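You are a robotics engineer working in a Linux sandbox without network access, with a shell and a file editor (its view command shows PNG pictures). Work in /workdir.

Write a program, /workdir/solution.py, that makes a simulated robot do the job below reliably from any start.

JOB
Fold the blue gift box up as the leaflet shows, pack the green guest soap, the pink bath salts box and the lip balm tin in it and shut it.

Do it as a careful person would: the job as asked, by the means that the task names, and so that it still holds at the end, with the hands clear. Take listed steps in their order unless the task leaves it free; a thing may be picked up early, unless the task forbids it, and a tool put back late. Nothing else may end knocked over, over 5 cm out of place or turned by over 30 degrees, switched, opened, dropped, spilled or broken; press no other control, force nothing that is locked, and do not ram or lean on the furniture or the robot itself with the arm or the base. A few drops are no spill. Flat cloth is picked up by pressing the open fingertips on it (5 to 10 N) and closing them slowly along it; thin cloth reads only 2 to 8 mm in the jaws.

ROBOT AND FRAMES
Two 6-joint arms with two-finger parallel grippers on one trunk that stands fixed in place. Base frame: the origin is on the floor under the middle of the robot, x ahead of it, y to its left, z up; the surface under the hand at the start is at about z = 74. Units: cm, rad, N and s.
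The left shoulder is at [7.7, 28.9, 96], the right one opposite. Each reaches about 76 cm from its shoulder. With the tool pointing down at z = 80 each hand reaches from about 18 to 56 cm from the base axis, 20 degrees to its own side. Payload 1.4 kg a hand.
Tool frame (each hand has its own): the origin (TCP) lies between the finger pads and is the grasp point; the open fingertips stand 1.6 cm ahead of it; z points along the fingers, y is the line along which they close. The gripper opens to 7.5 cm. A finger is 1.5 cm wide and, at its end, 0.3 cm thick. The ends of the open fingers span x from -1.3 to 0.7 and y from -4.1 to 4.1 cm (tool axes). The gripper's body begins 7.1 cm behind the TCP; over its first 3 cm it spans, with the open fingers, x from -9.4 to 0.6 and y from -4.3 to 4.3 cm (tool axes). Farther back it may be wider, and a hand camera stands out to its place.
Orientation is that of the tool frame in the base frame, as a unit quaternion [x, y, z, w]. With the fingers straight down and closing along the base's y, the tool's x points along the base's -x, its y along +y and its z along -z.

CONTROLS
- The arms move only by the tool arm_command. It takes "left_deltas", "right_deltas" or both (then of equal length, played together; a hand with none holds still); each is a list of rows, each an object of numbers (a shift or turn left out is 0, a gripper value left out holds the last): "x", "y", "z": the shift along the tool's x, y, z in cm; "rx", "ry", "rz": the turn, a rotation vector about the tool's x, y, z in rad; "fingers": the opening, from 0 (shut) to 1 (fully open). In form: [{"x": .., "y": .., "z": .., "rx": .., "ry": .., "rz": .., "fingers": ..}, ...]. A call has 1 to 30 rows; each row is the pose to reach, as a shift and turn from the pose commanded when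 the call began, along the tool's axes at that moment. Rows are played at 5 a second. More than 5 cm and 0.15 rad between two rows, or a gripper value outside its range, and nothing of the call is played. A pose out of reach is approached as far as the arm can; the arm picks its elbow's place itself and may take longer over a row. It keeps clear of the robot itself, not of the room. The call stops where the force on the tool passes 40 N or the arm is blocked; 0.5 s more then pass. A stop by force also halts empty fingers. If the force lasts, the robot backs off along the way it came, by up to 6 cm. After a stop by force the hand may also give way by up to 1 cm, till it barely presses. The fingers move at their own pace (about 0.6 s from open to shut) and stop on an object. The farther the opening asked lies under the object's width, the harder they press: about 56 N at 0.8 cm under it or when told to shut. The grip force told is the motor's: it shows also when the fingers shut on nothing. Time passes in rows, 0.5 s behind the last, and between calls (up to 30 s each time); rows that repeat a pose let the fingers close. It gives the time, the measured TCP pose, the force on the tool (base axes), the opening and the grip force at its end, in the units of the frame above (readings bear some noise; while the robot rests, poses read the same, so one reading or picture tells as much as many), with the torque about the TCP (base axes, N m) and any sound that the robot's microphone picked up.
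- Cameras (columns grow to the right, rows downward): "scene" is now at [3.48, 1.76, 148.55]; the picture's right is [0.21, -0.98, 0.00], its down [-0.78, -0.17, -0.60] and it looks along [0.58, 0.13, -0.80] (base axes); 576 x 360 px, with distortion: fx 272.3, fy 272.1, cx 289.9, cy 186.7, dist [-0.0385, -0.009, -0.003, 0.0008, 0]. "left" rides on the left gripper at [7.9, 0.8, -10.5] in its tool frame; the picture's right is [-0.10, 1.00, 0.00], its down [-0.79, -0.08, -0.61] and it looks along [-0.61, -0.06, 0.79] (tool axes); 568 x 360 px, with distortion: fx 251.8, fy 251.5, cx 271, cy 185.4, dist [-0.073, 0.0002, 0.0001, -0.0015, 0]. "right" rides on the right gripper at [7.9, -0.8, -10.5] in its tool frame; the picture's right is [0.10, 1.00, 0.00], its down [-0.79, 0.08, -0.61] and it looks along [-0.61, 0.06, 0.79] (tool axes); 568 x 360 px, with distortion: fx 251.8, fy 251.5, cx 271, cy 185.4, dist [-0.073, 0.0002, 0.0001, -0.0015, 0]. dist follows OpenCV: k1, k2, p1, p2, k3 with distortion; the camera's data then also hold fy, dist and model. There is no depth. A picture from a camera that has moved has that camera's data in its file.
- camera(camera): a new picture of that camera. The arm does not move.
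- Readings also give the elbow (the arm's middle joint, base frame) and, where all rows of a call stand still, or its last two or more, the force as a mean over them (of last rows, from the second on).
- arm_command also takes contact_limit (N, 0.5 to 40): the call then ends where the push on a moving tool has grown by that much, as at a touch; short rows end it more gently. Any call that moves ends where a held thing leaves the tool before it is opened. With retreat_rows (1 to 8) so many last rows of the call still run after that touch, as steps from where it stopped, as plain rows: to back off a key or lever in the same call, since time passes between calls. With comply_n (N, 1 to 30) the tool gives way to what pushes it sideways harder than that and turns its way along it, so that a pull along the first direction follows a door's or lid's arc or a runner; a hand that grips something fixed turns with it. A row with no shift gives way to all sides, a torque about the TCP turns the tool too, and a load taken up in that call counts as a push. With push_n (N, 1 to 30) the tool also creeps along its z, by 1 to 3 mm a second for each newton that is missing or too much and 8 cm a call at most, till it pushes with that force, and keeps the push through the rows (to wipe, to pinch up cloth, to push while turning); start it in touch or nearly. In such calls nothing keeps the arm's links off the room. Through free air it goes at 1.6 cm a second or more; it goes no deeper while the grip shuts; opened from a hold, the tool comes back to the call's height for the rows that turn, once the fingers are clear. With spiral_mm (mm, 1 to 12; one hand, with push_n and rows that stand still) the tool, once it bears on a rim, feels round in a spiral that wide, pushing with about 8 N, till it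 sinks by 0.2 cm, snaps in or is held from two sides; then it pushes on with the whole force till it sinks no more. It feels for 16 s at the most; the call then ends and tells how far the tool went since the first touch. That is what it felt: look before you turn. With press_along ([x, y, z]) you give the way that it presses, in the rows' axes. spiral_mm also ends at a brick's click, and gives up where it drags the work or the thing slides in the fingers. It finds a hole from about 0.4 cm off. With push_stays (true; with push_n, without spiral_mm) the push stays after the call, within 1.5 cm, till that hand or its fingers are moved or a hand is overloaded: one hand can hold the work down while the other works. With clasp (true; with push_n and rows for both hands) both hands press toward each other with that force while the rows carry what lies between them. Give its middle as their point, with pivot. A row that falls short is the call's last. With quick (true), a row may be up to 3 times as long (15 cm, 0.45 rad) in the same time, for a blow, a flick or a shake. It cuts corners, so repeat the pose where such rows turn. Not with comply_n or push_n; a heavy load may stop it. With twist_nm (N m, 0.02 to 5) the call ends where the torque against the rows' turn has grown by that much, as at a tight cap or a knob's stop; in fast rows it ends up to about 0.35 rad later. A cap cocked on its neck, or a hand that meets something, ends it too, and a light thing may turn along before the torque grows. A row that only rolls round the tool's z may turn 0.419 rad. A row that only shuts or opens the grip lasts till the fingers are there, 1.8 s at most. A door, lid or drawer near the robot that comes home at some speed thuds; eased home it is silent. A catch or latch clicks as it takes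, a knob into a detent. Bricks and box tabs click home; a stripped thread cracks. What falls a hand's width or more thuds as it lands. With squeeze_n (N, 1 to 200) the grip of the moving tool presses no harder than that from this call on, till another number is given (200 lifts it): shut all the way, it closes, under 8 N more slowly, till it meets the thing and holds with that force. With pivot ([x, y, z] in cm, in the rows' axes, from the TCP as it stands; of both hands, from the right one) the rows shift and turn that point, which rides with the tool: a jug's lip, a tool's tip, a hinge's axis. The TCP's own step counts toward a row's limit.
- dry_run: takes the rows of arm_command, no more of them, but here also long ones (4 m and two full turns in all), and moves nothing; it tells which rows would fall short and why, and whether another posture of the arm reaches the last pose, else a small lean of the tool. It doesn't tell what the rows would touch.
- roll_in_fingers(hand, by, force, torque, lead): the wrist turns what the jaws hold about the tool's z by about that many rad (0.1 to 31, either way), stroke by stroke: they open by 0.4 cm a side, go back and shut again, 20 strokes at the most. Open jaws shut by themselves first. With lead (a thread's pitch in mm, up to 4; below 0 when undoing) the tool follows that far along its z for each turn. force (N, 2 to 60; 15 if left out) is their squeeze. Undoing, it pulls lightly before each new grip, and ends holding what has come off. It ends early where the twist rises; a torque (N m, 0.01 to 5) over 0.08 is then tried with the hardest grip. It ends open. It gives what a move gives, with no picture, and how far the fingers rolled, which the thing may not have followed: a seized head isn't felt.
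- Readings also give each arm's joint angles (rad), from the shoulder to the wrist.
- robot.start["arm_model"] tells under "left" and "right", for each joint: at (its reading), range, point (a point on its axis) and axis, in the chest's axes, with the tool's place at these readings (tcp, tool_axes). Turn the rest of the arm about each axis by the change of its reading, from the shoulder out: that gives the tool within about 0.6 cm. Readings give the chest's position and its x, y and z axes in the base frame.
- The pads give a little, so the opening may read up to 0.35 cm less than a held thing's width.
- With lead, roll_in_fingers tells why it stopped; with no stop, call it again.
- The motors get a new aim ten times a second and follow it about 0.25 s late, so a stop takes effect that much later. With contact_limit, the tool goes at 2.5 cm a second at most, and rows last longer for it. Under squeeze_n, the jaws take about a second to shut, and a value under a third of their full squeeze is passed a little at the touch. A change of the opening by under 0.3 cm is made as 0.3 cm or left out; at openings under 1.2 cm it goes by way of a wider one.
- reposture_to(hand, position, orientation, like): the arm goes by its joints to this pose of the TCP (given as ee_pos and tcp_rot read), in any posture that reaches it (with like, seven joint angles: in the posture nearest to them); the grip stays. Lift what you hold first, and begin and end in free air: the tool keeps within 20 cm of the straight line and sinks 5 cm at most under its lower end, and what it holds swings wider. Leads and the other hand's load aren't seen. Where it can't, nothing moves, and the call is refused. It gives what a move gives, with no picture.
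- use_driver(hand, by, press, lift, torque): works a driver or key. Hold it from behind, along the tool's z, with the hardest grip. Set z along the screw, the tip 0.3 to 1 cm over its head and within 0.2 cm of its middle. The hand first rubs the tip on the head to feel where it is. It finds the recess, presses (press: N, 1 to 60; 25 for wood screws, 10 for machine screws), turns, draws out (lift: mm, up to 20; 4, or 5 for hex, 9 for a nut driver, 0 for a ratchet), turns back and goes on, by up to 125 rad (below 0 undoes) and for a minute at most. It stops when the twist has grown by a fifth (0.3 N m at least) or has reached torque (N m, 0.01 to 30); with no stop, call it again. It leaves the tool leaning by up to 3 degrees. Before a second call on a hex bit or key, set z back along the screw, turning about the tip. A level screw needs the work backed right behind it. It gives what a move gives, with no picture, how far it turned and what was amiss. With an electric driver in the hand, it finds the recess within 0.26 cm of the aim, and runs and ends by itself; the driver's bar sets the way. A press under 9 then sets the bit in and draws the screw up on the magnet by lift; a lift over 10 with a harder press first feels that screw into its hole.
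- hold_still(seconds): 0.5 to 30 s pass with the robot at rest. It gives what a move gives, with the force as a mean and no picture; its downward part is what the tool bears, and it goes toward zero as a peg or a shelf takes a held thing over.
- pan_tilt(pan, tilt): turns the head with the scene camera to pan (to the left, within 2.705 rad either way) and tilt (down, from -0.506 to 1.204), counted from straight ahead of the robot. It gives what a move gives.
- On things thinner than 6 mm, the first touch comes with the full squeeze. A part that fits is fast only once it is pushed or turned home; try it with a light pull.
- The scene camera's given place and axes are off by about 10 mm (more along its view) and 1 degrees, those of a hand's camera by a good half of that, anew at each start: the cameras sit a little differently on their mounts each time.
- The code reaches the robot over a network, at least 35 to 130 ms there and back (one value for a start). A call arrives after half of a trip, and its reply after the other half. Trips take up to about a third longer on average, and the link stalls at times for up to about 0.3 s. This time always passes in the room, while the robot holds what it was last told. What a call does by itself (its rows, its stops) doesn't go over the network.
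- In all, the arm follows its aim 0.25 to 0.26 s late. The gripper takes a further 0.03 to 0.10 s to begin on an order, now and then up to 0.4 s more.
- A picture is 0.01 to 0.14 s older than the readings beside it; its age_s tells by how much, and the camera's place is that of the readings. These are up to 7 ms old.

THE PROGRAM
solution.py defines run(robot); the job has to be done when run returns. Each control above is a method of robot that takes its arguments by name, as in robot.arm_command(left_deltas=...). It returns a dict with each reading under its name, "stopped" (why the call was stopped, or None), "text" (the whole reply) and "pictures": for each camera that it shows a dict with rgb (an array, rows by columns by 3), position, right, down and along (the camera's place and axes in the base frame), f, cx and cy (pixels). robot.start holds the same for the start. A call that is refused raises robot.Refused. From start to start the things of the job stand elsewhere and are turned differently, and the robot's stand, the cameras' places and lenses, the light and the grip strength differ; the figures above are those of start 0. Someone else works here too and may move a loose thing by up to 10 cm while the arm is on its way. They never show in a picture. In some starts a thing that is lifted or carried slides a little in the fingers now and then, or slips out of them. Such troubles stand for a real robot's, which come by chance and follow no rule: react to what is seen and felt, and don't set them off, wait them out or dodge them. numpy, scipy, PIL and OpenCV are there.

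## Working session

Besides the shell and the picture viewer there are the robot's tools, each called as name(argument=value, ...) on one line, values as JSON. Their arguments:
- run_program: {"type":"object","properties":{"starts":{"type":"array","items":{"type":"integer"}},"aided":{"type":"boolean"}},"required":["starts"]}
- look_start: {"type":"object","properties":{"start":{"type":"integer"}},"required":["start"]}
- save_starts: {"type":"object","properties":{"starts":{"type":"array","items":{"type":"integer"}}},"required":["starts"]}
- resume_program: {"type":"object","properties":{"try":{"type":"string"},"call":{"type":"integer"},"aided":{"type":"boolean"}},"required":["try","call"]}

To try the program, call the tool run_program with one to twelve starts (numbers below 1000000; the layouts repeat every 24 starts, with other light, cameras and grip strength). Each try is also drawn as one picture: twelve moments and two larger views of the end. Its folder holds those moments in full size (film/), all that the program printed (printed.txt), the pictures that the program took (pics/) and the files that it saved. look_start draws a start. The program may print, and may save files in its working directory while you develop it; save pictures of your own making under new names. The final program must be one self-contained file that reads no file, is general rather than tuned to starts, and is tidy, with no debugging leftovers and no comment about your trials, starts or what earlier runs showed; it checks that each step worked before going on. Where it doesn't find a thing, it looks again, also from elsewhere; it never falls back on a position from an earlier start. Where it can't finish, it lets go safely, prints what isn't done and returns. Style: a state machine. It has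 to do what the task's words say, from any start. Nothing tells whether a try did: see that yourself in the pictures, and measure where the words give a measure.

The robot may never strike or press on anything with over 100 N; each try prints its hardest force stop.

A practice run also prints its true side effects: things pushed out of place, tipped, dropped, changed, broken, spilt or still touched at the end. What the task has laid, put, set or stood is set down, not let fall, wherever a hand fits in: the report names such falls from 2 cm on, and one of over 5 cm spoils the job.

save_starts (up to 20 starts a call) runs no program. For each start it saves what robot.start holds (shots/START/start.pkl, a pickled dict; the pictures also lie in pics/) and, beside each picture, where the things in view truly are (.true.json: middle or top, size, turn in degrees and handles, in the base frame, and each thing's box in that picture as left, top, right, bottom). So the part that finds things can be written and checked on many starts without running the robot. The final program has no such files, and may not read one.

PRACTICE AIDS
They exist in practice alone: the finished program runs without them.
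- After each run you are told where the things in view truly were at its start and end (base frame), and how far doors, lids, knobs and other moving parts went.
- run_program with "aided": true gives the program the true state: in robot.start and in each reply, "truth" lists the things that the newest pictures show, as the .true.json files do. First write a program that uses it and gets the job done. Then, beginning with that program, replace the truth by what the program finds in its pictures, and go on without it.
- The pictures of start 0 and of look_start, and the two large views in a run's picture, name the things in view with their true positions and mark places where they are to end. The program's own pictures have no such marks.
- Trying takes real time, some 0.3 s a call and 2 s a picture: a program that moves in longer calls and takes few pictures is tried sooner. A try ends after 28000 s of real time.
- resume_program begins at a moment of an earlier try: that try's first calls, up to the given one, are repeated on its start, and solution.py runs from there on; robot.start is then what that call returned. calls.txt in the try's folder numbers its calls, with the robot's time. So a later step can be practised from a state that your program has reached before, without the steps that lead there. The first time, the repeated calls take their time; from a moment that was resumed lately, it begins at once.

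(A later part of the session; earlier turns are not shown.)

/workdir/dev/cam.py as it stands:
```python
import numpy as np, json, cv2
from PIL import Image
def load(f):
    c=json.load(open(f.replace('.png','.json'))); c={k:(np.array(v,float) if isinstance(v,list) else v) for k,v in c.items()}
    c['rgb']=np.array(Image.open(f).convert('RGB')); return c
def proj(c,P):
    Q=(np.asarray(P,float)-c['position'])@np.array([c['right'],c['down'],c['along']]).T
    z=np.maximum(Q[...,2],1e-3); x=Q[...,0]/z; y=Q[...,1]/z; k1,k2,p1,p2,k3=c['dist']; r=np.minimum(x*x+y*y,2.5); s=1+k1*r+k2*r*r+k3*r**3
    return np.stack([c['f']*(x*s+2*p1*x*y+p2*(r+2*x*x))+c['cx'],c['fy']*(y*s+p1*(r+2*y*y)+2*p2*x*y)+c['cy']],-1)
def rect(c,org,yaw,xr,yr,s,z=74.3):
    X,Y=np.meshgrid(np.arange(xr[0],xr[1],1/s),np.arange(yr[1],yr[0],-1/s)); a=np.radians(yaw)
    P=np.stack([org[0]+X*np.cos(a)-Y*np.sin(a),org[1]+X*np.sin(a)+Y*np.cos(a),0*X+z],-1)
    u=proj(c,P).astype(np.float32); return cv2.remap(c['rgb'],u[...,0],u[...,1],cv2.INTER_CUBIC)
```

```bash
cd /workdir && cat src/g_job.py; cat dev/shim.py dev/runner.py b.py
```

```text
# ---------------------------------------------------------------- the job

PARKED = {'left': Aim(vec(24, 40, 98), attitude(180), 0), 'right': Aim(vec(24, -34, 98), attitude(180), 0)}
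# The hand's attitude (camera heading, nod, tilt) and the camera's distance for the looks that calibrate an arm.
CALIBRATION_LOOKS = ((-125, 5, -28, 30), (-90, 18, -25, 29), (-85, -8, -8, 29), (-55, 22, 8, 31), (-35, -10, -22, 29),
                     (-5, 24, -18, 32), (5, -8, 5, 30), (30, 12, 22, 30))
HAND_CAMERA, HAND_CAMERA_ALONG = vec(7.9, -.8, -10.5), vec(-.61, .06, .79)


def on_lid(lid, tuck, along, x=0.0, off=0.0):
    """The point so far along the tuck flap and off its middle plane, with lid and flap at these angles."""
    return vec(x, 6.05, 6.44) + turn(EX, lid) @ (11.49 * EZ + turn(EX, tuck) @ (along * EZ + off * EY))


class Job:
    def __init__(self, robot):
        self.robot, self.arms = robot, Arms(robot)
        self.box = Box(45, 14, 0)
        self.correction = {camera: np.zeros(6) for camera in ('scene', 'left', 'right')}
        self.edge = self.room = None

    # ------------------------------------------------------------ shared moves and looks

    def pair(self, side):
        """The hand of this side and its helper."""
        return Worker(self.arms, self.box, HAND[side], side), Worker(self.arms, self.box, HAND[-side], side)

    def worker(self, side):
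        return self.pair(side)[0]

    def park(self, *sides):
        for side in sides:
            self.worker(side).rise(14)
        self.arms.move({HAND[side]: [PARKED[HAND[side]]] for side in sides})

    def view(self, camera='scene'):
        return View(self.robot.camera(camera=camera)['pictures'][camera], self.correction[camera])

    def see(self, folds=(), turns=range(-30, 31, 6)):
        """Looks where the box is now, with these creases expected to have changed."""
        view, guess = self.view(), self.box.folded(dict(folds))
        box, hits = view.fit_box(guess)
        if hits < 50 or view.clash(box) > .04:
            box, hits = view.fit_box(view.search_box(view.search_box(guess, turns), range(-4, 5, 2)))
        note('seen', hits, view.clash(box), box)
        check(hits >= 25 and view.clash(box) < .12, 'the box is not in sight')
        vars(self.box).update(vars(box))
        return view

    def see_fold(self, name, expected, least):
        """Checks by sight that a crease stays folded by at least so much."""
        view = self.see({name: expected})
        self.box.folds[name] = view.fold_of(self.box, name, range(0, expected + 21, 4))
        note('fold', name, self.box.folds[name])
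        check(self.box.folds[name] >= least, f'the {name} has not stayed up')

    # ------------------------------------------------------------ getting ready

    def survey(self):
        self.park(LEFT, RIGHT)
        self.robot.pan_tilt(pan=.2, tilt=1.1)
        view = self.see(turns=range(0, 360, 6))
        self.edge = view.table_edge()
        self.room = view.room(self.edge)

    def place_blank(self):
        """Slides the flat blank to where both hands reach all of it."""
        station = best_station(self.room, np.vstack([BLANK_RIM, FINGER_ROOM]), np.clip(self.edge + 9.5, 35, 42), (37, 10))
        note('station', self.edge, station.x, station.y)
        for _ in range(16):
            stroke = next_stroke(self.room, self.edge, self.box, station)
            if stroke is None:
                return
            self.slide_blank(*stroke)
            self.park(LEFT, RIGHT)
            self.see()
        raise Failed('the blank does not slide to its place')

    def slide_blank(self, shift, spin, press=10):
        """Presses both hands' fingertips on the blank and carries it along; it slips a little under them."""
        middle = self.box.point(*BLANK_MIDDLE)[:2]
        poses = [blank_at(middle + part * shift, self.box.yaw + part * spin) for part in np.linspace(0, 1.2, 7)]
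        down, along, up = {}, {}, {}
        for side, hand in HAND.items():
            work = Worker(self.arms, Box(0, 0, 0), hand, RIGHT)
            spot = press_spot(poses, side, self.edge)
            track = np.array([pose.point(*spot, CARD) - TABLE * EZ for pose in poses])
            axes = work.reaching(attitude(bearing(SHOULDER[hand] - track[3]), 12), track[0], track[-1], most=30)
            ways = np.gradient(track, axis=0)
            rubs = .36 * press * ways / np.maximum(np.linalg.norm(ways, axis=1, keepdims=True), .03)
            down[hand] = [work.aim(track[0] + height * EZ, axes) for height in (8, 1.5)]
            along[hand] = [work.aim(track[0], axes), work.aim(track[0], axes, force=-press * EZ)]
            up[hand] = [work.aim(point, axes, force=rub - press * EZ) for point, rub in zip(track, rubs)]
            up[hand] += [up[hand][-1]] * 2 + [work.aim(track[-1] + height * EZ, axes) for height in (0, 2)]
        note('slide', shift, spin)
        self.arms.move(down)
        self.arms.move(along, 1.2)
        self.arms.move(up, 2.5)
        self.box = poses[-2]

    def calibrate_arms(self):
        """Looks at the flat blank with both hands' cameras, which tells how far off the arms' readings are."""
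        self.arms.zero = {hand: np.zeros(6) for hand in HAND.values()}
        sightings = []
        for side, hand in HAND.items():
            work, count = self.worker(side), len(sightings)
            for *lean, distance in CALIBRATION_LOOKS:
                axes = attitude(*lean)
                aim = work.aim(vec(4, 4, 0) - distance * axes @ HAND_CAMERA_ALONG, axes, tip=HAND_CAMERA)
                if not within_reach(hand, *aim[:2]):
                    continue
                work.go(aim)
                view, (place, axes) = self.view(hand), self.arms.reading(hand)
                if view.find_camera(self.box):
                    frame = self.box.axes.T
                    sightings.append((hand, joints_for(hand, place, axes), (axes.T @ (view.given[0] - place), axes.T @ view.given[1]),
                                      (frame @ (view.pose[0] - self.box.origin), frame @ view.pose[1])))
            self.park(side)
            note('looks', hand, len(sightings) - count)
            check(len(sightings) >= count + 4, f'the {hand} camera did not make out the blank')
        before = self.box
        self.see()
        check(np.hypot(self.box.x - before.x, self.box.y - before.y) < .5, 'the blank was moved')
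        self.arms.zero, corrections, self.box = calibrate(sightings)
        view = self.view()
        check(view.fit_camera(self.box, (12, 6, 3, 2)) > 200, 'the head camera does not agree with the hands')
        place, axes = view.given
        self.correction.update(corrections, scene=np.r_[axes.T @ (view.pose[0] - place), np.degrees(spin_between(axes, view.pose[1]))])
        self.edge = view.table_edge()
        self.room = view.room(self.edge)
        note('calibrated', self.box, *(np.degrees(z).round(1) for z in self.arms.zero.values()))

    # ------------------------------------------------------------ forming the tray of the box

    def hold_floor(self, side):
        """Holds the floor down for work on this side, and looks where the card then lies."""
        self.pair(side)[1].hold_down((-5, 2), attitude(-90, 5, 25), 23)
        self.see()

    def back_ear(self, side):
        work, name = self.worker(side), HAND[side] + ' back ear'
        self.hold_floor(side)
        if self.box.folds.get(name, 0) < 12:
            work.lift_edge((9.5, 8.4), 5.5, attitude(-90, 20, -15), 40)
        work.fold_over((9.5, 8.4), (1, 0), 5.5, attitude(-90, 20, -20), 157, 2.2, 4, back=70, dwell=10)
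        work.stand_by()
        self.see_fold(name, 90, 68)

    def tip_floor(self):
        """Creases the front wall by holding it down and tipping the rest up by an ear, so that its edge comes off the table."""
        work, helper = self.pair(LEFT)
        helper.rise(6)
        helper.hold_down((-2, -8), attitude(180, 20, -10), 25)
        self.see()
        hinge, grip = vec(0, -5.9, .15), vec(9.7, 8.5, 3.4)
        axes = work.reaching(attitude(-90, 25), grip, tip=TCP)

        def aim(angle, gap=0.0, up=0.0):
            spin = turn(EX, angle)
            return work.aim(hinge + spin @ (grip - hinge) + up * EZ, spin @ axes, gap, tip=TCP,
                            force=spin @ EZ * np.clip(angle / 10 - 1, 0, 3))

        work.go(aim(0, 4.5, 6))
        work.go(aim(0, 4.5), step=2)
        work.go(aim(0), aim(0))
        note('pinched', work.gap)
        work.check_pinch('back ear')
        work.go(*map(aim, range(5, 46, 5)), step=1.5)
        note('tipped')
        work.go(*map(aim, range(40, 19, -5)), step=1.5)
        helper.rise(9)
        work.go(*map(aim, range(15, -1, -5)), step=1.5)
        work.go(aim(0, 4), step=1.5)
        work.stand_by()
        self.pair(LEFT)[1].hold_down((-4, 3), attitude(-90, 0, 35), 25)
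        self.see_fold('front', 16, 8)

    def front_wall(self):
        work = self.worker(LEFT)
        work.fold_over((4, -5.9), (0, -1), 6.25, attitude(0, 20, 15), 155, 4.5, 4.5, back=70, dwell=20, last=9)
        work.stand_by()
        self.see_fold('front', 92, 60)

    def front_ear(self, side):
        work, lean = self.worker(side), turn(EX, 7)

        def aim(angle, gap=0.0, up=0.0, twist=None):
            axes = lean @ attitude(180 + (angle if twist is None else twist), 15)
            return work.aim(vec(9.5, -5.9, .15) + lean @ turn(EZ, angle) @ vec(3.6, 0, 4.4) + up * EZ, axes, gap, tip=TCP)

        work.go(aim(5, 5.5, 6, 32))
        work.go(aim(5, 5.5, 0, 32), step=2)
        work.go(aim(12, 2, 0, 32), aim(32), aim(32), step=1)
        note('ear pinched', work.gap)
        work.check_pinch('front ear')
        work.go(*map(aim, range(40, 146, 10)), step=1.5)
        self.arms.wait(10)
        note('ear held', work.gap)
        work.check_pinch('front ear')
        work.go(*map(aim, range(135, 84, -10)), step=1.5)
        lean = turn(EX, -1)
        work.go(aim(85), step=1)
        work.go(aim(85, 3), aim(85, 3, 6), step=2)
        work.stand_by()
        self.see({HAND[side] + ' front ear': 86})

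    def inner_wall(self, side):
        work, name = self.worker(side), HAND[side] + ' inner wall'
        if self.box.folds.get(name, 0) < 12:
            work.lift_edge((16.5, 0), 6.4, attitude(-90, 10, -15), 58)
        work.fold_over((16.5, 0), (1, 0), 6.4, attitude(-90, 10, -20), 170, 3, 4.2, back=80, dwell=15)
        work.stand_by()
        self.box.folds[HAND[side] + ' wall top'] = 40
        self.see_fold(name, 55, 25)

    def change_hands(self):
        self.worker(RIGHT).stand_by()

    def back_wall(self):
        """Raises the back wall by its left ear, in strokes, and keeps hold of it."""
        work, helper = self.pair(LEFT)
        work.stand_by()
        helper.hold_down((-4, -2), attitude(-90, 15, 12), 20)
        self.see()
        hinge, grip = vec(0, 5.9, .15), vec(9.6, 4.0, 3.1)

        def aim(angle, lag, gap=0.0, up=0.0, down=0.0):
            return work.aim(hinge + turn(EX, angle) @ grip + up * EZ, attitude(-90, angle - lag), gap, tip=TCP,
                            force=-down * EZ, at=(5, 2, 0))

        work.go(aim(0, 4, 4.5, 7))
        for start, lag, top in ((0, 4, 58), (26, 32, 85), (41, 45, 100)):
            work.go(aim(start, lag, 4, 3.5))
            work.go(aim(start, lag, 4), step=2)
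            work.go(aim(start, lag), aim(start, lag))
            note('pinched', work.gap)
            work.check_pinch('back ear')
            work.go(*(aim(a, lag) for a in np.linspace(start, top, 12)), step=1.5)
            note('raised')
            work.check_pinch('back ear')
            if top < 90:
                self.arms.wait(10)
                work.go(*(aim(a, lag) for a in np.linspace(top, .5 * top, 6)), step=1.5)
                work.go(aim(.5 * top, lag, 4))
        along = self.box.axes.T @ self.arms.pose('left')[1][:, 2]
        top = np.degrees(np.arctan2(along[1], -along[2])) + lag - 6
        work.go(aim(top, lag), step=1)
        work.go(aim(top, lag, down=18), step=1)
        self.worker(RIGHT).stand_by()
        self.see({'back': 90, 'lid': 0, 'tuck': 0})

    def side_wall(self, side):
        """Raises the outer wall round the ears and tucks the inner wall down till its tabs click into the floor."""
        work = self.worker(side)
        hinge, grip = vec(9.83, -.7, .15), vec(5.9, 0, 4.6)

        def hook(angle, gap=0.0, up=0.0):
            spin = turn(EY, -angle)
            return work.aim(hinge + spin @ grip + up * EZ, attitude(-90, 22, 6 + .35 * angle), gap, tip=TCP,
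                            force=spin @ EZ * min(angle / 5, 2))

        work.go(hook(0, 5, 8))
        work.go(hook(0, 5), step=2)
        work.go(hook(0), hook(0))
        note('hook pinched', work.gap)
        work.check_pinch('inner wall')
        work.go(*map(hook, range(5, 46, 5)), step=1.2)
        note('outer up')
        work.go(*map(hook, range(40, 19, -5)), step=1.2)
        work.go(hook(20, 5), hook(20, 5, 6))
        work.fold_over((9.83, -.5), (1, 0), 6.5, attitude(-90, 22, -35), 95, 4, 4.8, back=40, dwell=5)
        note('creased')
        finger = 1 if attitude(-90)[0, 1] > 0 else -1

        def aim(x, z, tilt, gap, force=(0, 0)):
            return work.aim((9.83 + x, -.5, z), attitude(-90, 22, -tilt), gap, finger, (force[0], 0, force[1]))

        def carry(angle, off=0.0, back=0.0, push=0.0, gap=5.5):
            tilt = np.interp(angle, (55, 90), (50, 38))
            tip = 4.4 * unit(angle) + (.15 + off) * unit(angle - 90) + (0, .15) + back * unit(90 - tilt)
            return aim(*tip, tilt, gap, push * unit(angle + 90))

        work.go(carry(42, 1.3, 5, gap=0), carry(42, 1.3, 5))
        work.go(carry(42, 1.3), step=1.2)
        work.go(*(carry(a, push=np.interp(a, (45, 90), (2, 5))) for a in range(50, 91, 5)), step=.7)
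        note('wall', work.where(5.5, finger))
        for tilt, gap, z, down in ((23, 5.5, 4.3, 2), (12, 4.9, 3.7, 4), (0, 4, 2.8, 5), (0, 3, 1.1, 4)):
            work.go(aim(.15, z, tilt, gap, (-3, -down)), step=.7)
            note('press', tilt, work.where(gap, finger), work.gap)
        work.go(aim(.1, 1.1, 0, 0, (0, -2)), aim(.1, 1.1, 0, 0, (0, -2)))
        thickness = work.gap
        note('pinch', thickness, work.where(thickness, finger))
        work.go(aim(1, 1.5, 0, 3))
        work.stand_by()
        check(.6 < thickness < 1.2, f'the {HAND[side]} inner wall is not down')
        self.see({f'{HAND[side]} {part}': 90 for part in ('outer wall', 'wall top', 'inner wall', 'front ear', 'back ear')} | {'front': 90})

    def clamp_side(self):
        """Takes the box by its finished right wall, so that the left hand is free."""
        work = self.worker(RIGHT)
        self.worker(LEFT).let_go(15)
        self.worker(LEFT).stand_by()
        self.see()
        grip, axes = vec(9.5, 2, 4.4), attitude(-90, 40)
        work.go(work.aim(grip + 8 * EZ, axes, 5, tip=TCP))
        work.go(work.aim(grip, axes, 5, tip=TCP), step=2)
        work.go(work.aim(grip, axes, 0, tip=TCP))
        note('clamped', work.gap)
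        check(.6 < work.gap < 1.2, 'the fingers do not hold the right wall')
        work.go(work.aim(grip, axes, 0, tip=TCP, force=-18 * EZ, at=(5, 1, 0)), step=1)
        self.see()

    def place_box(self):
        """Slides the formed box, held by its wall, to where it is packed and shut."""
        footprint = rim(oblong(-12, 13, -7, 11))[0][::2, :2]
        station = best_station(self.room, footprint, np.clip(self.edge + 7.5, 38, 41), (38, 10))
        place, axes = self.arms.pose('right')
        spin = station.axes @ self.box.axes.T
        work = self.worker(RIGHT)
        work.go(Aim(place, axes, 0))
        work.go(Aim(station.origin + spin @ (place - self.box.origin), spin @ axes, 0), step=1)
        work.let_go(15)
        self.box = station.folded(self.box.folds)
        self.park(LEFT, RIGHT)
        self.see()

    STATES = [('survey',), ('place_blank',), ('calibrate_arms',), ('back_ear', LEFT), ('tip_floor',), ('front_wall',), ('front_ear', LEFT),
              ('inner_wall', LEFT), ('change_hands',), ('back_ear', RIGHT), ('front_ear', RIGHT), ('inner_wall', RIGHT), ('back_wall',),
              ('side_wall', RIGHT), ('clamp_side',), ('side_wall', LEFT), ('place_box',)]


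# ---- development only
import pickle as _pk
np.set_printoptions(precision=2, suppress=True, linewidth=200)
_D = dict(calls=0, log=[], arms=None, marks={})
def _short(n):
    n=n.replace('blue gift box ','').replace('right ','R').replace('left ','L')
    for a,b in(('front ear','fe'),('back ear','be'),('outer wall','out'),('wall top','top'),('inner wall','in'),('lid wing','wing'),('front wall','front'),('back wall','back'),('tuck flap','tuck')): n=n.replace(a,b)
    return n
def _angles(r): return {_short(t['name']):t['now'] for t in r.get('truth',[]) if 'now' in t}
def _boxerr(b,r):
    t=[t for t in r.get('truth',[]) if t['name']=='blue gift box']
    if not t: return '(%.1f %.1f %.1f)'%(b.x,b.y,b.yaw)
    return 'err(%.1f %.1f %.1f)'%(b.x-t[0]['centre'][0],b.y-t[0]['centre'][1],wrap(b.yaw-t[0]['yaw']))
def note(*a):
    r=_D.get('last',{}); now=_angles(r); old=_D.setdefault('seen',{})
    ch={k:round(v) for k,v in now.items() if abs(v-old.get(k,0))>2}; old.update({k:now[k] for k in ch})
    b=[(*t['centre'][:2],t['yaw'],t['tilt']) for t in r.get('truth',[]) if t['name']=='blue gift box']
    mv='' if not b or np.abs(np.subtract(b[0],_D.get('b',(0,0,0,0)))/(1,1,4,4)).max()<.45 else b[0]; _D['b']=mv or _D.get('b',(0,0,0,0))
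    _out(_D['calls'],*[round(float(x),2) if isinstance(x,(float,np.floating)) else _boxerr(x,r) if isinstance(x,Box) else x for x in a],' '.join(f'{k}={v}' for k,v in ch.items()),mv)
class Spy:
    def __init__(s,r): s._r=r; s.start=r.start; s.Refused=r.Refused; _D['last']=r.start; s._keys=set(r.start)
    def __getattr__(s,n):
        def f(**k):
            r=getattr(s._r,n)(**k); _D['calls']+=1; _D['last']=r
            for key in r:
                if key not in s._keys and 'mean force' not in key and 'joints allow' not in key and key not in('truth','taken','stops so far') and not key.startswith('stopped in'): _loud(_D['calls'],'  !!',key[:40],str(r[key])[:110])
            if r.get('stopped'): _loud(_D['calls'],'  STOP',r['stopped'][:200])
            _D['log'].append((_D['calls'],n,{h:tuple(a) for h,a in _D['arms'].aim.items()} if _D['arms'] else None,{k:v for k,v in r.items() if k not in('pictures','text')}))
            return r
        return f
def _save(): _pk.dump((_D['log'],_D['marks']),open('log.pkl','wb'))
def true_box(r):
    t=[t for t in r['truth'] if t['name']=='blue gift box'][0]
    return vec(t['centre'][0],t['centre'][1],TABLE),turn(EZ,t['yaw'])
_LINES=[]
def _out(*a):
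    _LINES.append(' '.join(map(str,a)))
    if not QUIET: print(*a)
def _loud(*a): _LINES.append(' '.join(map(str,a))); print(*a) if 'heard' not in _LINES[-1] or not QUIET else 0


def run(robot):
    robot = Spy(robot); job = Job(robot); _D['arms'] = job.arms
    first = 0
    if RESUME:
        first, _D['calls'], aims, state = _pk.loads(_zl.decompress(RESUME))
        A = job.arms; A.aim = {h: Aim(*a) for h, a in aims[0].items()}; A.sent, A.lead, A.zero = aims[1:4]; A.last = {**aims[4], **robot.start}
        vars(job.box).update(state.pop('box')); vars(job).update(state)
    try:
        for i, (name, *args) in list(enumerate(job.STATES))[first:LAST]:
            state = {k: v for k, v in vars(job).items() if k not in ('robot', 'arms', 'box')}; state['box'] = dict(vars(job.box)); A = job.arms
            if state['room'] is not None: state['room'] = np.clip(state['room'], -2, 3).round(1)
            _D['marks'][i] = _zl.compress(_pk.dumps((i, _D['calls'], ({h: tuple(a) for h, a in A.aim.items()}, dict(A.sent), dict(A.lead), dict(A.zero), {k: v for k, v in A.last.items() if k[:4] in ('left', 'righ')}), state)))
            _out('##', i, name, *args, 'call', _D['calls'])
            getattr(job, name)(*args)
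        print('ALL DONE')
    except Failed as e:
        _loud('FAILED', i, name, *args, e); robot.camera(camera='scene')
    finally:
        _save(); open('notes.txt', 'w').write('\n'.join(_LINES) + '\n')
#!/usr/bin/env python3
# build: b.py [run[:start] stage_index] [last=N] [q=1]
import sys,glob,pickle,zlib
a=[x for x in sys.argv[1:] if '=' not in x]; kw=dict(x.split('=') for x in sys.argv[1:] if '=' in x)
res=None
if a:
    n,_,st=a[0].partition(':')
    run=sorted(glob.glob(f'/workdir/runs/{int(n):03d}_start{st or "*"}'))[0]; res=pickle.load(open(run+'/log.pkl','rb'))[1][int(a[1])]
    print('resume',run.split('/')[-1],'call',pickle.loads(zlib.decompress(res))[1])
fs=sorted(glob.glob('/workdir/src/*.py'))
s=''.join(open(f).read() for f in fs)+open('/workdir/dev/shim.py').read()+f"import zlib as _zl\nRESUME={res!r}\nLAST={kw.get('last')}\nQUIET={kw.get('q',0)}\n"+open('/workdir/dev/runner.py').read()
open('/workdir/solution.py','w').write(s)
```

```bash
cd /workdir && cat dev/reach.py dev/L.py dev/geo.py dev/fake.py; cat old/x_exp_058.py
```

```text
"""reach per stage for stations, with an ideal robot"""
import sys
exec(open('/workdir/dev/L.py').read())
import geo
def check(*a): pass
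extra={}
def note(*a):
    if a[0]=='  extra nod': extra[cur]=extra.get(cur,'')+f'{a[1][0]}+{a[2]}'
class R:
    def __getattr__(s,n): return lambda **k: s.start
def test(x,y,yaw,first=3,last=None,near=False):
    global cur
    r=R(); r.start={'stopped':None}; extra.clear()
    for h,s in(('left',1),('right',-1)): r.start.update({h+'_ee_pos':PARKED[h].place,h+'_tcp_rot':[0,1,0,0],h+'_finger_gap':.5,h+'_wrist_force':[0,0,0]})
    job=Job(r); A=job.arms; out={}; close={}; job.box=Box(x,y,yaw); job.see=job.see_fold=lambda *a,**k:None; job.room=np.full(GRID.shape[:2],9.); job.edge=x-10
    def move(paths,step=4,**o):
        for h,aims in paths.items():
            rows=A.steps(h,aims,4)
            for i,a in enumerate(rows):
                q,lack=solve_arm(h,a.place,a.axes); j=np.minimum(q-JOINT_LOW,JOINT_HIGH-q); j[2]=min(JOINT_HIGH[2]-q[2],-lack/10); m=j.min()
                if m<out.get(cur,(9,))[0]: out[cur]=(m,h[0],j.argmin()+1)
                if near and (i%3==0 or i==len(rows)-1):
                    o='left' if h=='right' else 'right'; d=geo.nearest(geo.arm_parts(h,*a),geo.arm_parts(o,*A.aim[o]),far=2)
                    if d[0]<close.get(cur,(2,))[0]: close[cur]=d
            A.aim[h]=aims[-1]; r.start[h+'_ee_pos']=aims[-1].place; r.start[h+'_tcp_rot']=Rotation.from_matrix(aims[-1].axes).as_quat()
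    A.move=move
    for name,*args in job.STATES[first:last]:
        cur=name+''.join({1:'R',-1:'L'}.get(a,str(a)) for a in args); getattr(job,name)(*args)
    print(x,y,yaw,' '.join(f'{k}:{v[1]}{v[2]}{v[0]:.2f}' for k,v in out.items() if v[0]<0),'|',*(f'{k}:{v}' for k,v in extra.items()),'|',close or '')
if __name__=='__main__':
    for x,y in eval(sys.argv[1]): test(x,y,-90,near=len(sys.argv)>2)
import glob,pickle,json,sys,time
def note(*a): pass
for _f in sorted(glob.glob('/workdir/src/[a-w]*.py')): exec(compile(open(_f).read(),_f,'exec'))
sys.path.insert(0,'/workdir/dev')
from cam import load
from PIL import Image
np.set_printoptions(precision=2, suppress=True, linewidth=200)
def rundir(n,s=None): return sorted(glob.glob(f'/workdir/runs/{int(n):03d}_start{"*" if s is None else s}'))[0]
def runlog(d): return {e[0]:e for e in pickle.load(open(d+'/log.pkl','rb'))[0]}
def tbox(r):
    T={t['name']:t for t in r['truth']}; t=T['blue gift box']
    f={}
    for n,x in T.items():
        if 'now' in x: f[n.replace('blue gift box ','').replace('front wall','front').replace('back wall','back').replace('tuck flap','tuck').replace('lid wing','wing')]=x['now']
    return Box(*t['centre'][:2],t['yaw'],f)
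def shot(i,cam='scene'):
    f=glob.glob(f'/workdir/shots/{i}/pics/*{cam}.png')[0]; t=json.load(open(f.replace('.png','.true.json'))); return load(f),{'truth':t if isinstance(t,list) else t.get('things',t)}
def pics(d):
    cams=[e for e in runlog(d).values() if e[1]=='camera']; fs=[f for f in sorted(glob.glob(d+'/pics/*.png')) if '/000_' not in f]
    return list(zip(fs[::-1],cams[::-1]))[::-1]
"""Offline geometry: convex parts of the hands, panels of the box, distances, drawing."""
import sys; sys.path.insert(0,'/workdir/dev')
from lib1 import *
from scipy.spatial import ConvexHull
def cbox(x,y,z): return np.array([[a,b,c] for a in x for b in y for c in z],float)
def cyl(a,b,r,n=10):
    a,b=np.array(a,float),np.array(b,float); d=(b-a)/np.linalg.norm(b-a); u=np.cross(d,[.3,.5,.8]); u/=np.linalg.norm(u); v=np.cross(d,u)
    return np.array([p+r*(np.cos(t)*u+np.sin(t)*v) for p in(a,b) for t in np.arange(n)*2*np.pi/n])
def hand_parts(h,gap):
    g=gap/2; P={}
    for s in(1,-1):
        P['tip%d'%s]=np.r_[cbox((-.55,.6),(s*g,s*(g+.3)),(1.6,)),cbox((-2.4,.6),(s*g,s*(g+.65)),(-.4,))]
        P['fin%d'%s]=np.r_[cbox((-2.4,.6),(s*g,s*(g+.65)),(-.4,)),cbox((-6.6,.6),(s*g,s*(g+2.0)),(-4.6,)),[[-1.5,s*(g+2.9),-4.8]]]
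        P['root%d'%s]=np.r_[cbox((-6.6,.6),(s*g,s*(g+2.0)),(-4.6,)),cbox((-9.2,.6),(s*g,s*(g+1.6)),(-6.4,-7.1)),[[-1.5,s*(g+2.9),-4.8]]]
    P['body']=cbox((-9.4,.6),(-4.3,4.3),(-7.1,-9.3))
    P['motor']=cyl((-4.4,0,-9.3),(-4.4,0,-19.5),3.0)
    c=.8 if h=='left' else -.8
    P['boom']=cyl((-2,0,-12),(8,c,-12),.6,4)
    P['cam']=cbox((7.2,10),(c-1.3,c+1.3),(-10.3,-13.2))
    return P
def arm_parts(h,p,R,gap):
    P={k:v@R.T+p for k,v in hand_parts(h,gap).items()}
    q=ik(h,p,R)
    if q is not None:
        _,_,J,A=fk(h,q)
        P['j6']=cyl(J[4]+A[4]*(3 if h=='left' else -3),J[4]+A[4]*(8.5 if h=='left' else -8.5),3.0)
        P['j5']=cyl(J[3]-A[3]*3.8,J[3]+A[3]*3.8,3.2)
        P['fore']=cyl(J[2]+(0,0,3),J[3],3.3); P['upper']=cyl(J[1],J[2],3.8)
    return P
def mirror(P): return [(-x,y) for x,y in P][::-1]
def flipy(P): return [(x,-y) for x,y in P][::-1]
EAR=[(9.5,-12.0),(12.6,-11.7),(15.0,-10.3),(15.0,-6.3),(9.5,-6.15)]
WING=[(8.68,12.5),(10.5,13.3),(12.3,14.9),(14.05,17.5),(14.05,21.2),(8.68,23.1)]
rect=lambda a,b,c,d:[(a,c),(b,c),(b,d),(a,d)]
PAN={'base':(None,None,None,rect(-9.83,9.83,-5.9,5.9)),
 'front':('base',(0,-5.9),(-1,0),rect(-9.5,9.5,-12.15,-5.9)),'back':('base',(0,5.9),(1,0),rect(-9.5,9.5,5.9,12.19)),
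 'lid':('back',(0,12.19),(1,0),rect(-8.68,8.68,12.19,23.68)),
 'tuck':('lid',(0,23.68),(1,0),[(-8.2,23.68),(8.2,23.68),(8.2,27.6),(7.6,28.9),(6.4,29.4),(-6.4,29.4),(-7.6,28.9),(-8.2,27.6)])}
for n,s in(('R',1),('L',-1)):
    f=(lambda P:P) if s>0 else mirror
    PAN[n+'fe']=('front',(9.5*s,0),(0,-s),f(EAR)); PAN[n+'be']=('back',(9.5*s,0),(0,-s),f(flipy(EAR)))
    PAN[n+'out']=('base',(9.83*s,0),(0,-s),f(rect(9.83,16.13,-6,6))); PAN[n+'top']=(n+'out',(16.13*s,0),(0,-s),f(rect(16.13,16.79,-5.7,5.7)))
    PAN[n+'in']=(n+'top',(16.79*s,0),(0,-s),f([(16.79,-5.6),(22.9,-5.3),(22.9,5.3),(16.79,5.6)])); PAN[n+'wing']=('lid',(8.68*s,0),(0,-s),f(WING))
def panels(ang,c=V(0,0,0),RB=np.eye(3)):
    T={};out={}
    for k,(par,piv,ax,poly) in PAN.items():
        if par is None: T[k]=(RB,c)
        else:
            R=Rot.from_rotvec(np.radians(ang.get(k,0))*V(*ax,0)).as_matrix(); o=V(*piv,.15); Rp,tp=T[par]; T[k]=(Rp@R,tp+Rp@(o-R@o))
        out[k]=np.array([[x,y,z] for z in(0,.3) for x,y in poly])@T[k][0].T+T[k][1]
    return out
def dist(A,B):
    """distance between convex sets (Gilbert); 0 when they meet"""
    v=A[0]-B[0]
    for i in range(200):
        w=A[np.argmin(A@v)]-B[np.argmax(B@v)]; n=np.linalg.norm(v)
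        if n<.02: return 0.
        if n-w@v/n<.02: break
        d=w-v; v=v+d*np.clip(-v@d/(d@d),0,1)
    return max(0.,float(w@v/n))
def nearest(P,Q,skip=lambda a,b:False,far=6):
    best=(far,None,None); S=lambda X:{k:(v.mean(0),np.linalg.norm(v-v.mean(0),axis=1).max()) for k,v in X.items()}; sp,sq=S(P),S(Q)
    for a in P:
        for b in Q:
            if skip(a,b) or np.linalg.norm(sp[a][0]-sq[b][0])-sp[a][1]-sq[b][1]>best[0]: continue
            d=dist(P[a],Q[b])
            if d<best[0]: best=(round(d,1),a,b)
    return best
def wire(im,parts,pr,col):
    for v in parts.values():
        H=ConvexHull(v); u=pr(v)
        for i,(t,nb) in enumerate(zip(H.simplices,H.neighbors)):
            for k in range(3):
                if H.equations[i,:3]@H.equations[nb[k],:3]<.98:
                    a,b=t[(k+1)%3],t[(k+2)%3]; cv2.line(im,tuple(np.clip(u[a]*16,-1e6,1e6).astype(int)),tuple(np.clip(u[b]*16,-1e6,1e6).astype(int)),col,1,cv2.LINE_AA,4)
"""Dry run of solution.py with an ideal robot: joint room and hand-hand clearance.  fake.py x y [stages]"""
import sys; sys.path.insert(0,'/workdir/dev'); sys.path.insert(0,'/workdir')
import os; os.chdir('/tmp')
import numpy as np, geo, solution as S
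from scipy.spatial.transform import Rotation as Rot
x,y=map(float,sys.argv[1:3]); S.RESUME=None
if len(sys.argv)>3: S.STAGES=sys.argv[3].split(',')
nominal={}
ul=S.under_load
def under(h,p,R,F,at):
    o=ul(h,p,R,F,at); nominal[tuple(np.round(o[0],3))]=(p,R); return o
S.under_load=under; S.JOINT_DRAG*=0
class R:
    Refused=RuntimeError
    def __init__(s):
        s.c={'left':(np.array([31.,11,95]),geo.DOWN),'right':(np.array([35.,-18,95]),geo.DOWN)}; s.g={'left':7.5,'right':7.5}; s.start=s.rep(); s.n=0
    def nom(s,h): return nominal.get(tuple(np.round(s.c[h][0],3)),s.c[h])
    def rep(s):
        r={'stopped':None,'text':'','truth':[{'name':'blue gift box','centre':[x,y,74],'yaw':-90,'tilt':0}]}
        for h in s.c: p,A=s.nom(h); r.update({h+'_ee_pos':p,h+'_tcp_rot':Rot.from_matrix(A).as_quat(),h+'_finger_gap':s.g[h],h+'_wrist_force':[0,0,0],h+'_gripper_force':0})
        return r
    def arm_command(s,**k):
        s.n+=1; c0=dict(s.c); worst=(9,); near=(9,)
        n=max(len(k.get(h+'_deltas',[])) for h in c0)
        for i in range(n):
            for h in c0:
                if h+'_deltas' not in k: continue
                r=k[h+'_deltas'][i]; p,A=c0[h]; s.c[h]=(p+A@[r['x'],r['y'],r['z']],A@Rot.from_rotvec([r['rx'],r['ry'],r['rz']]).as_matrix()); s.g[h]=r['fingers']*7.5
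                m=S.joint_room(h,*s.c[h])
                if m<worst[0]: worst=(round(m,2),h,S.joints_for(h,*s.c[h]))
            if i%4==0 or i==n-1:
                for f in (s.nom,s.c.get):
                    d=geo.nearest(geo.arm_parts('left',*f('left'),s.g['left']),geo.arm_parts('right',*f('right'),s.g['right']),far=2.5)
                    if d[0]<near[0]: near=d
        if worst[0]<.12: print('   call',S._D['calls']+1,'joint',*worst)
        if near[0]<2.5: print('   call',S._D['calls']+1,'hands',*near)
        return s.rep()
    def __getattr__(s,n): return lambda **k:s.rep()
S.note=lambda *a:print(S._D['calls'],a[0],end='; ')
S.run(R())
class Job:
    def __init__(self, robot):
        self.robot, self.arms, self.box = robot, Arms(robot), Box(0,0,0)

    def pair(self, side):
        return Worker(self.arms, self.box, HAND[side], side), Worker(self.arms, self.box, HAND[-side], side)

    def park(self, *hands):
        for hand in hands:
            Worker(self.arms, self.box, hand, 1).rise(14)
        self.arms.move({h: [Aim(vec(24, 40 if h == 'left' else -34, 98), attitude(180), 0)] for h in hands})

    def look(self):
        self.park('left', 'right')
        self.robot.pan_tilt(pan=0.2, tilt=1.1)
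        self.box.origin, self.box.axes = true_box(self.robot.camera(camera='scene'))
        note('look')

    def back_ear(self, side=1):
        work, help_ = self.pair(side)
        self.see()
        help_.hold_down((-2, 3), attitude(-90, 10, 30), 25) if side > 0 else help_.hold_down((-4, 2), attitude(-90, 3, 20), 21)
        shift = work.lift_edge((9.5, 8.4), (1, 0), 5.5, attitude(-90, 20, -15), 40)[0]
        work.fold_over((9.5 + shift, 8.4), (1, 0), 5.5, attitude(-90, 20, -20), 157, 2.2, 4, dwell=10)
        work.rise(11)
        note('back ear')

    def tip_base(self):
        work, help_ = self.pair(1)
        help_.rise(6)
        help_.hold_down((-2, -8.2), attitude(180, 20, -10), 25)
        pivot, grip, tcp = vec(0, -5.9, .15), vec(9.7, 8.5, 3.4), vec(0, 0, 0)

        def aim(angle, gap=0.0):
            r = turn(EX, angle)
            return work.aim(pivot + r @ (grip - pivot), r @ attitude(-90, 25), gap, tip=tcp, force=r @ EZ * np.clip(angle / 10 - 1, 0, 3))

        work.go(work.aim(grip + 6 * EZ, attitude(-90, 25), 4.5, tip=tcp))
        work.go(aim(0, 4.5), step=2)
        work.go(aim(0), aim(0))
        note('pinched', self.arms.gap('right'))
        work.go(*(aim(a) for a in range(5, 46, 5)), step=1.5)
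        note('tipped', work.where(tip=tcp), self.arms.force('right'))
        work.go(*(aim(a) for a in range(40, 19, -5)), step=1.5)
        help_.rise(9)
        note('let go')
        work.go(*(aim(a) for a in range(15, -1, -5)), step=1.5)
        work.go(aim(0, 4), step=1.5)
        work.rise(11)
        note('tipped back')

    def front_wall(self):
        work, help_ = self.pair(1)
        help_.hold_down((-4, 3), attitude(-90, 0, 35), 25)
        work.fold_over((4, -5.9), (0, -1), 6.25, attitude(0, 20, 15), 155, 4.5, 4.5, back=70, last=9, dwell=20)
        work.rise(11)
        note('front')

    def see(self):
        self.box.origin, self.box.axes = true_box(self.arms.last)

    def front_ear(self, side=1):
        work, help_ = self.pair(side)
        self.see()
        lean, tcp = turn(EX, 7), vec(0, 0, 0)

        def aim(angle, gap=0.0, up=0.0, twist=None):
            r = lean @ turn(EZ, angle)
            axes = lean @ attitude(180 + (angle if twist is None else twist), 15)
            return work.aim(vec(9.5, -5.9, .15) + r @ vec(3.6, 0, 4.4) + up * EZ, axes, gap, tip=tcp)

        work.go(aim(5, 5.5, 6, 32))
        work.go(aim(5, 5.5, 0, 32), step=2)
        work.go(aim(12, 2, 0, 32), aim(32), aim(32), step=1)
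        note('ear pinched', work.where(tip=tcp), self.arms.gap(work.hand))
        work.go(*(aim(a) for a in range(40, 146, 10)), step=1.5)
        self.arms.last = self.robot.hold_still(seconds=10)
        note('ear held', work.where(tip=tcp) - (9.5, -5.9, 0))
        self.robot.camera(camera='scene')
        work.go(*(aim(a) for a in range(135, 84, -10)), step=1.5)
        lean = turn(EX, -1)
        work.go(aim(85), step=1)
        work.go(aim(85, 3), aim(85, 3, 6), step=2)
        note('front ear')

    def inner_wall(self, side=1):
        work, help_ = self.pair(side)
        self.see()
        shift = work.lift_edge((16.5, 0), (1, 0), 6.4, attitude(-90, 10, -15), 58)[0]
        work.fold_over((16.5 + shift, 0), (1, 0), 6.4, attitude(-90, 10, -20), 170, 3, back=80, dwell=15)
        work.rise(11)
        note('inner')

    def left_side(self):
        self.pair(1)[1].rise(12)
        self.arms.move({'left': [self.pair(-1)[0].aim((20, 4, 14), attitude(-90, 20, -15))]})
        self.back_ear(-1)
        self.front_ear(-1)
        self.inner_wall(-1)

    def back_wall(self):
        work, help_ = self.pair(-1)
        self.see()
        work.rise(12)
        self.pair(1)[0].rise(12)
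        pivot, grip, tcp = vec(0, 5.9, .15), vec(9.6, 4.0, 3.1), vec(0, 0, 0)

        def aim(angle, lag, gap=0.0, up=0.0, down=0.0):
            return work.aim(pivot + turn(EX, angle) @ grip + up * EZ, attitude(-90, angle - lag), gap, tip=tcp, force=-down * EZ, bearing=(5, 2, 0))

        def raised(lag):
            z = self.box.axes.T @ self.arms.pose(work.hand)[1][:, 2]
            return np.degrees(np.arctan2(z[1], -z[2])) + lag

        work.go(aim(0, 4, 4.5, 7))
        help_.hold_down((-4, -2), attitude(-90, 15, 12), 20)
        for start, lag, top in ((0, 4, 58), (26, 32, 85), (41, 45, 100)):
            work.go(aim(start, lag, 4, 3.5))
            work.go(aim(start, lag, 4), step=2)
            work.go(aim(start, lag), aim(start, lag), squeeze_n=200)
            note('pinched', self.arms.gap(work.hand), raised(lag))
            work.go(*(aim(a, lag) for a in np.linspace(start, top, 12)), step=1.5)
            note('raised', raised(lag), self.box.axes.T @ self.arms.force('left'))
            if top > 90:
                break
            self.arms.last = self.robot.hold_still(seconds=10)
            work.go(*(aim(a, lag) for a in np.linspace(top, .5 * top, 6)), step=1.5)
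            work.go(aim(.5 * top, lag, 4))
            note('let go')
        top = raised(lag)
        work.go(aim(top - 6, lag), step=1)
        note('back', raised(lag))
        work.go(aim(top - 6, lag, down=18), step=1)
        note('pressed', raised(lag), self.box.axes.T @ self.arms.force('left'))
        help_.rise(14)
        note('held')
        self.robot.camera(camera='scene')

    def clamp(self):
        work, help_ = self.pair(1)
        self.see()
        help_.go(Aim(*self.arms.pose('left'), 0))
        help_.go(Aim(*self.arms.pose('left'), 4))
        note('left off')
        help_.rise(15)
        help_.go(help_.aim((-17, 0, 14), attitude(-90, 25, 10), 5))
        grip, tcp = vec(9.5, 2, 4.4), vec(0, 0, 0)
        axes = attitude(-90, 40)
        work.go(work.aim(grip + 8 * EZ, axes, 5, tip=tcp))
        work.go(work.aim(grip, axes, 5, tip=tcp), step=2)
        work.go(work.aim(grip, axes, 0, tip=tcp))
        work.go(work.aim(grip, axes, 0, tip=tcp, force=-18 * EZ, bearing=(5, 1, 0)), step=1)
        note('clamped', self.arms.gap('right'))

    def roll_left(self):
        self.roll(-1)

    def roll(self, side=1):
        work, help_ = self.pair(side)
        self.see()
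        nod = 22
        finger = 1 if attitude(-90)[0, 1] > 0 else -1
        pivot, grip, tcp = vec(9.83, -.7, .15), vec(5.9, 0, 4.6), vec(0, 0, 0)

        def hook(angle, gap=0.0, up=0.0):
            r = turn(EY, -angle)
            return work.aim(pivot + r @ grip + up * EZ, attitude(-90, nod, 6 + .35 * angle), gap, tip=tcp,
                            force=r @ EZ * min(angle / 5, 2))

        work.go(hook(0, 5, 8))
        work.go(hook(0, 5), step=2)
        work.go(hook(0), hook(0))
        note('hook pinched', self.arms.gap(work.hand))
        work.go(*(hook(a) for a in range(5, 46, 5)), step=1.2)
        note('outer up', work.where(tip=tcp) - pivot)
        work.go(*(hook(a) for a in range(40, 19, -5)), step=1.2)
        work.go(hook(20, 5), hook(20, 5, 6))
        note('outer')
        work.go(work.aim((19, -.5, 11), attitude(-90, nod, -35)))
        work.fold_over((9.83, -.5), (1, 0), 6.5, attitude(-90, nod, -35), 95, 4, 4.8, back=40, dwell=5)
        note('creased')

        def aim(x, z, tilt, gap, force=(0, 0)):
            return work.aim((9.83 + x, -.5, z), attitude(-90, nod, -tilt), gap, finger, (force[0], 0, force[1]))

        def carry(a, off=0.0, back=0.0, push=0.0, gap=5.5):
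            tilt = np.interp(a, (55, 90), (50, 38))
            tip = 4.4 * unit(a) + (.15 + off) * unit(a - 90) + (0, .15) + back * unit(90 - tilt)
            return aim(*tip, tilt, gap, push * unit(a + 90))

        work.go(carry(42, 1.3, 5, gap=0), carry(42, 1.3, 5))
        work.go(carry(42, 1.3), step=1.2)
        note('entered', work.where(5.5, finger))
        for a in (60, 75, 90):
            work.go(*(carry(b, push=np.interp(b, (45, 90), (2, 5))) for b in (a - 10, a - 5, a)), step=.7)
            note('wall', a, work.where(5.5, finger))
        self.robot.camera(camera='scene')
        for tilt, gap, z, down in ((23, 5.5, 4.3, 2), (12, 4.9, 3.7, 4), (0, 4, 2.8, 5), (0, 3, 1.1, 4)):
            work.go(aim(.15, z, tilt, gap, (-3, -down)), step=.7)
            note('press', tilt, gap, work.where(gap, finger), self.arms.gap(work.hand))
        work.go(aim(.1, 1.1, 0, 0, (0, -2)), aim(.1, 1.1, 0, 0, (0, -2)))
        self.gap = self.arms.gap(work.hand); note('pinch', self.gap, work.where(self.gap, finger))
        work.go(aim(1, 1.5, 0, 3))
        work.rise(14)
        note('rolled')
        if self.gap > 1.2: raise Failed
        self.robot.camera(camera='scene')

    def unclamp(self, side=1):
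        work = self.pair(side)[0]
        work.go(Aim(*self.arms.pose(work.hand), 0))
        work.go(Aim(*self.arms.pose(work.hand), 4))
        work.rise(15)

    def grip_wall(self, side):
        work = self.pair(side)[0]
        grip, tcp = vec(6.2, -5.9, 5.2), vec(0, 0, 0)
        axes = attitude(0, 45)
        work.go(work.aim((16, -6, 14), axes, 5, tip=tcp), work.aim(grip + (1, 0, 6), axes, 4, tip=tcp))
        work.go(work.aim(grip, axes, 4, tip=tcp), step=2)
        work.go(work.aim(grip, axes, 0, tip=tcp))
        work.go(work.aim(grip, axes, 0, tip=tcp, force=-12 * EZ, bearing=(5, -4, 0)), step=1)
        note('clamped', self.arms.gap(work.hand))

    def pack(self):
        self.unclamp()
        self.park('left', 'right')
        work = self.pair(1)[0]
        tcp = vec(0, 0, 0)
        for name, x, tilt in (('tin', .8, 0), ('soap', -3.8, -14), ('salts', 5, 14)):
            r = self.robot.camera(camera='scene')
            self.box.origin, self.box.axes = true_box(r)
            t = [t for t in r['truth'] if name in t['name'] and 'goal' not in t['name']][0]
            at = vec(*t['centre'][:2], t['foot_top_z'][0] + 1.9)
            home = np.degrees(np.arctan2(-30 - at[1], 6 - at[0]))
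            heading = home if name == 'tin' else home + (t['yaw'] - home + 90) % 180 - 90
            nod = 20 if name == 'tin' else 30
            axes = attitude(heading, nod)
            at = at - .8 * axes[:, 2] * (1, 1, 0)
            work.go(Aim(at + 12 * EZ, axes, 7.5))
            work.go(Aim(at, axes, 7.5), step=2)
            work.go(Aim(at, axes, 0), squeeze_n=20)
            width = self.arms.gap('right')
            note('gripped', width, self.arms.pose('right')[0] - at)
            work.go(Aim(at + 3 * EZ, axes, 0), Aim(at + 12 * EZ, axes, 0), step=2)
            axes = attitude(-90, nod, tilt)
            goal = vec(x, -2.3 if name == 'tin' else .3, 2.3 + abs(np.sin(np.radians(tilt))) * 2.2)
            level = attitude(-90, nod + 3)
            work.go(work.aim((max(26, work.where()[0]), -5, 13), level, tip=tcp), work.aim((.5 * x, -2, 12), level, tip=tcp))
            work.go(work.aim(goal, axes, tip=tcp), step=1.5)
            note('down', work.where(tip=tcp), self.arms.force('right'))
            work.go(work.aim(goal, axes, width + 1, tip=tcp))
            work.go(work.aim(goal + (-.1 * x, 0, 2), axes, width + 1, tip=tcp), work.aim((.5 * x, -2, 12), level, width + 1, tip=tcp), step=2, squeeze_n=200)
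            note('placed', [(t['name'][:9], t['centre'], t['yaw'], t['tilt']) for t in self.arms.last['truth'] if name in t['name'] and 'goal' not in t['name']])
            self.park('right')

    def wing(self, side=1):
        work, help_ = self.pair(side)
        self.see()
        self.grip_wall(-side)
        hinge, tcp = vec(8.68, 6.2, 13.5), vec(0, 0, 0)

        def aim(angle, gap=0.0, back=0.0):
            axes = attitude(-angle, 44)
            return work.aim(hinge + 4 * vec(*unit(-angle), 0) - back * axes[:, 2], axes, gap, tip=tcp)

        work.go(aim(0, 5, 7))
        work.go(aim(0, 5), step=2)
        work.go(aim(0), aim(0))
        note('wing pinched', self.arms.gap(work.hand))
        work.go(*(aim(a) for a in range(5, 111, 5)), step=1.5)
        note('twisted', work.where(tip=tcp) - hinge)
        self.arms.last = self.robot.hold_still(seconds=8)
        work.go(*(aim(a) for a in range(105, 59, -5)), step=1.5)
        work.go(aim(60, 4), aim(60, 4, 7), step=2)
        note('wing let go')

        def side_aim(x, y, gap):
            return work.aim((x, y, 14.3), attitude(0, 48), gap)

        work.go(side_aim(15, 5.6, 4.4))
        work.go(side_aim(5.5, 5.6, 4.4), step=1)
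        note('wing pushed', work.where(4.4))
        work.go(side_aim(5.5, 6, 0), step=1)
        note('squeezed', self.arms.gap(work.hand))
        work.go(side_aim(5.5, 5.6, 4.4), side_aim(15, 5.6, 4.4), step=2)
        note('wing')
        self.robot.camera(camera='scene')

    def wing_left(self):
        self.unclamp(-1)
        self.pair(-1)[0].go(self.pair(-1)[0].aim((18, -3, 17), attitude(0, 40)))
        self.wing(-1)

    @staticmethod
    def on_lid(lid, tuck, along, x=0.0, off=0.0):
        return vec(x, 6.05, 6.44) + turn(EX, lid) @ (11.49 * EZ + turn(EX, tuck) @ (along * EZ + off * EY))

    def tuck(self):
        work = self.pair(-1)[0]
        self.see()
        tcp = vec(0, 0, 0)

        def aim(lid, hand, gap=0.0, back=0.0):
            axes = turn(EX, hand) @ attitude(0, 30)
            return work.aim(self.on_lid(lid, hand - lid, 3.8, 3) - back * axes[:, 2], axes, gap, tip=tcp)

        def path(*keys):
            return [aim(*k) for a, b in zip(keys, keys[1:]) for k in np.linspace(a, b, 8)[1:]]

        work.go(work.aim((13, 4, 27), turn(EX, 15) @ attitude(0, 35), 5, tip=tcp), aim(-1, 12, 5, 4.5))
        work.go(aim(-1, 4, 5), step=2)
        work.go(aim(-1, 4), aim(-1, 4))
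        note('tuck pinched', self.arms.gap('left'))
        work.go(*path((-1, 4), (-12, 60), (-30, 76)), step=1.5)
        note('tuck bent')
        self.arms.last = self.robot.hold_still(seconds=30)
        work.go(*path((-30, 76), (3, 70)), step=1.5)
        work.go(aim(3, 70, 3), aim(3, 70, 3, 5), work.aim((12, 0, 25), turn(EX, 45) @ attitude(0, 40), 3), step=2)
        note('tuck')
        self.unclamp(1)
        self.park('right')

    def crease(self):
        work = self.pair(-1)[0]
        self.see()
        work.go(work.aim((12, 3, 24), attitude(0, 45, 35)), work.aim((2, 8.5, 23), attitude(0, 42, 15)))

        def aim(lid, along, off=.15, down=0.0):
            return work.aim(self.on_lid(lid, 0, along, 0, off), attitude(0, 42, np.interp(lid, (0, 50), (3, 20))), force=-down * EZ)

        work.go(aim(0, -1.5, 2), step=2)
        for lid, along in ((10, -2), (25, -2.7), (40, -3.3), (52, -3.8)):
            work.go(aim(lid, along, down=1), step=1)
            note('lid', lid, work.where())
        work.go(aim(20, -3, 1), aim(15, 4, 1), step=2)
        note('lowered')

    def shut(self):
        work, help_ = self.pair(1)[0], self.pair(-1)[0]
        self.see()
        stop = attitude(0, 42, -18)
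        help_.go(help_.aim((2, 11, 14), attitude(0, 42, 0)), help_.aim((2, 10, 4), stop))
        help_.go(help_.aim((2, 8.5, .8), stop), help_.aim((2, 6.5, .8), stop), step=1)
        help_.go(help_.aim((2, 6.5, .1), stop, force=-15 * EZ), step=1)
        note('stop', help_.where())

        def at(y, z, lean, gap, push=0.0, down=0.0):
            return work.aim((.5, y, z), attitude(0, 45, lean), gap, 1, force=(0, push, -down))

        def aim(lid, tuck, push, down, slack=0.0, up=0.0):
            front = self.on_lid(lid, tuck, 3.7, 0, .15)
            lean = np.clip(lid + tuck / 2 - 90, -10, 30)
            normal = turn(EX, lid) @ EY
            gap = (self.on_lid(lid, 0, 0, 0, .15) - front) @ normal / (turn(EX, lean) @ EY @ normal)
            return at(front[1], front[2] + up, lean, min(7.5, gap + slack), push, down)

        work.go(work.aim((16, -2, 23), attitude(0, 40)), aim(22, 62, 0, 0, 2.5, 4))
        for a in ((22, 68, 0, .5, 2.5), (35, 75, 0, 1, .5), (46, 78, 0, 2.5), (53, 85, 1, 3.5), (55, 100, 2, 3), (57, 115, 3, 3), (59, 122, 3.5, 3), (64, 120, 3.5, 3), (69, 116, 3, 3)):
            work.go(aim(*a), step=.7)
            note('shut', a, work.where(self.arms.gap('right'), 1) - self.on_lid(*a[:2], 3.7, 0, .15))
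        for a in ((-4.7, 7.1, 15, 4.4, 1.5, 3), (-5.5, 7.2, 8, 4.8, 0, 3), (-7, 7, 0, 5, 0, 4), (-7.5, 6.6, 0, 5, 0, 10)):
            work.go(at(*a), step=.5) or work.go(at(*a), step=.5)
            note('hand over', work.where(a[3], -1))
        self.arms.last = self.robot.hold_still(seconds=3)
        note('held')
        work.go(at(-7.5, 6.6, 0, 5), at(-7.5, 8, 0, 5), step=.5)
        note('eased')
        work.go(at(-8, 15, 10, 7), step=.7)
        note('off')
        self.arms.last = self.robot.hold_still(seconds=30)
        note('later')
        self.robot.camera(camera='scene')

    def end(self):
        note('end')

    STAGES = ['look', 'back_ear', 'tip_base', 'front_wall', 'front_ear', 'inner_wall', 'left_side', 'back_wall', 'roll', 'clamp', 'roll_left',
              'pack', 'wing', 'wing_left', 'tuck', 'crease', 'shut', 'end']
```

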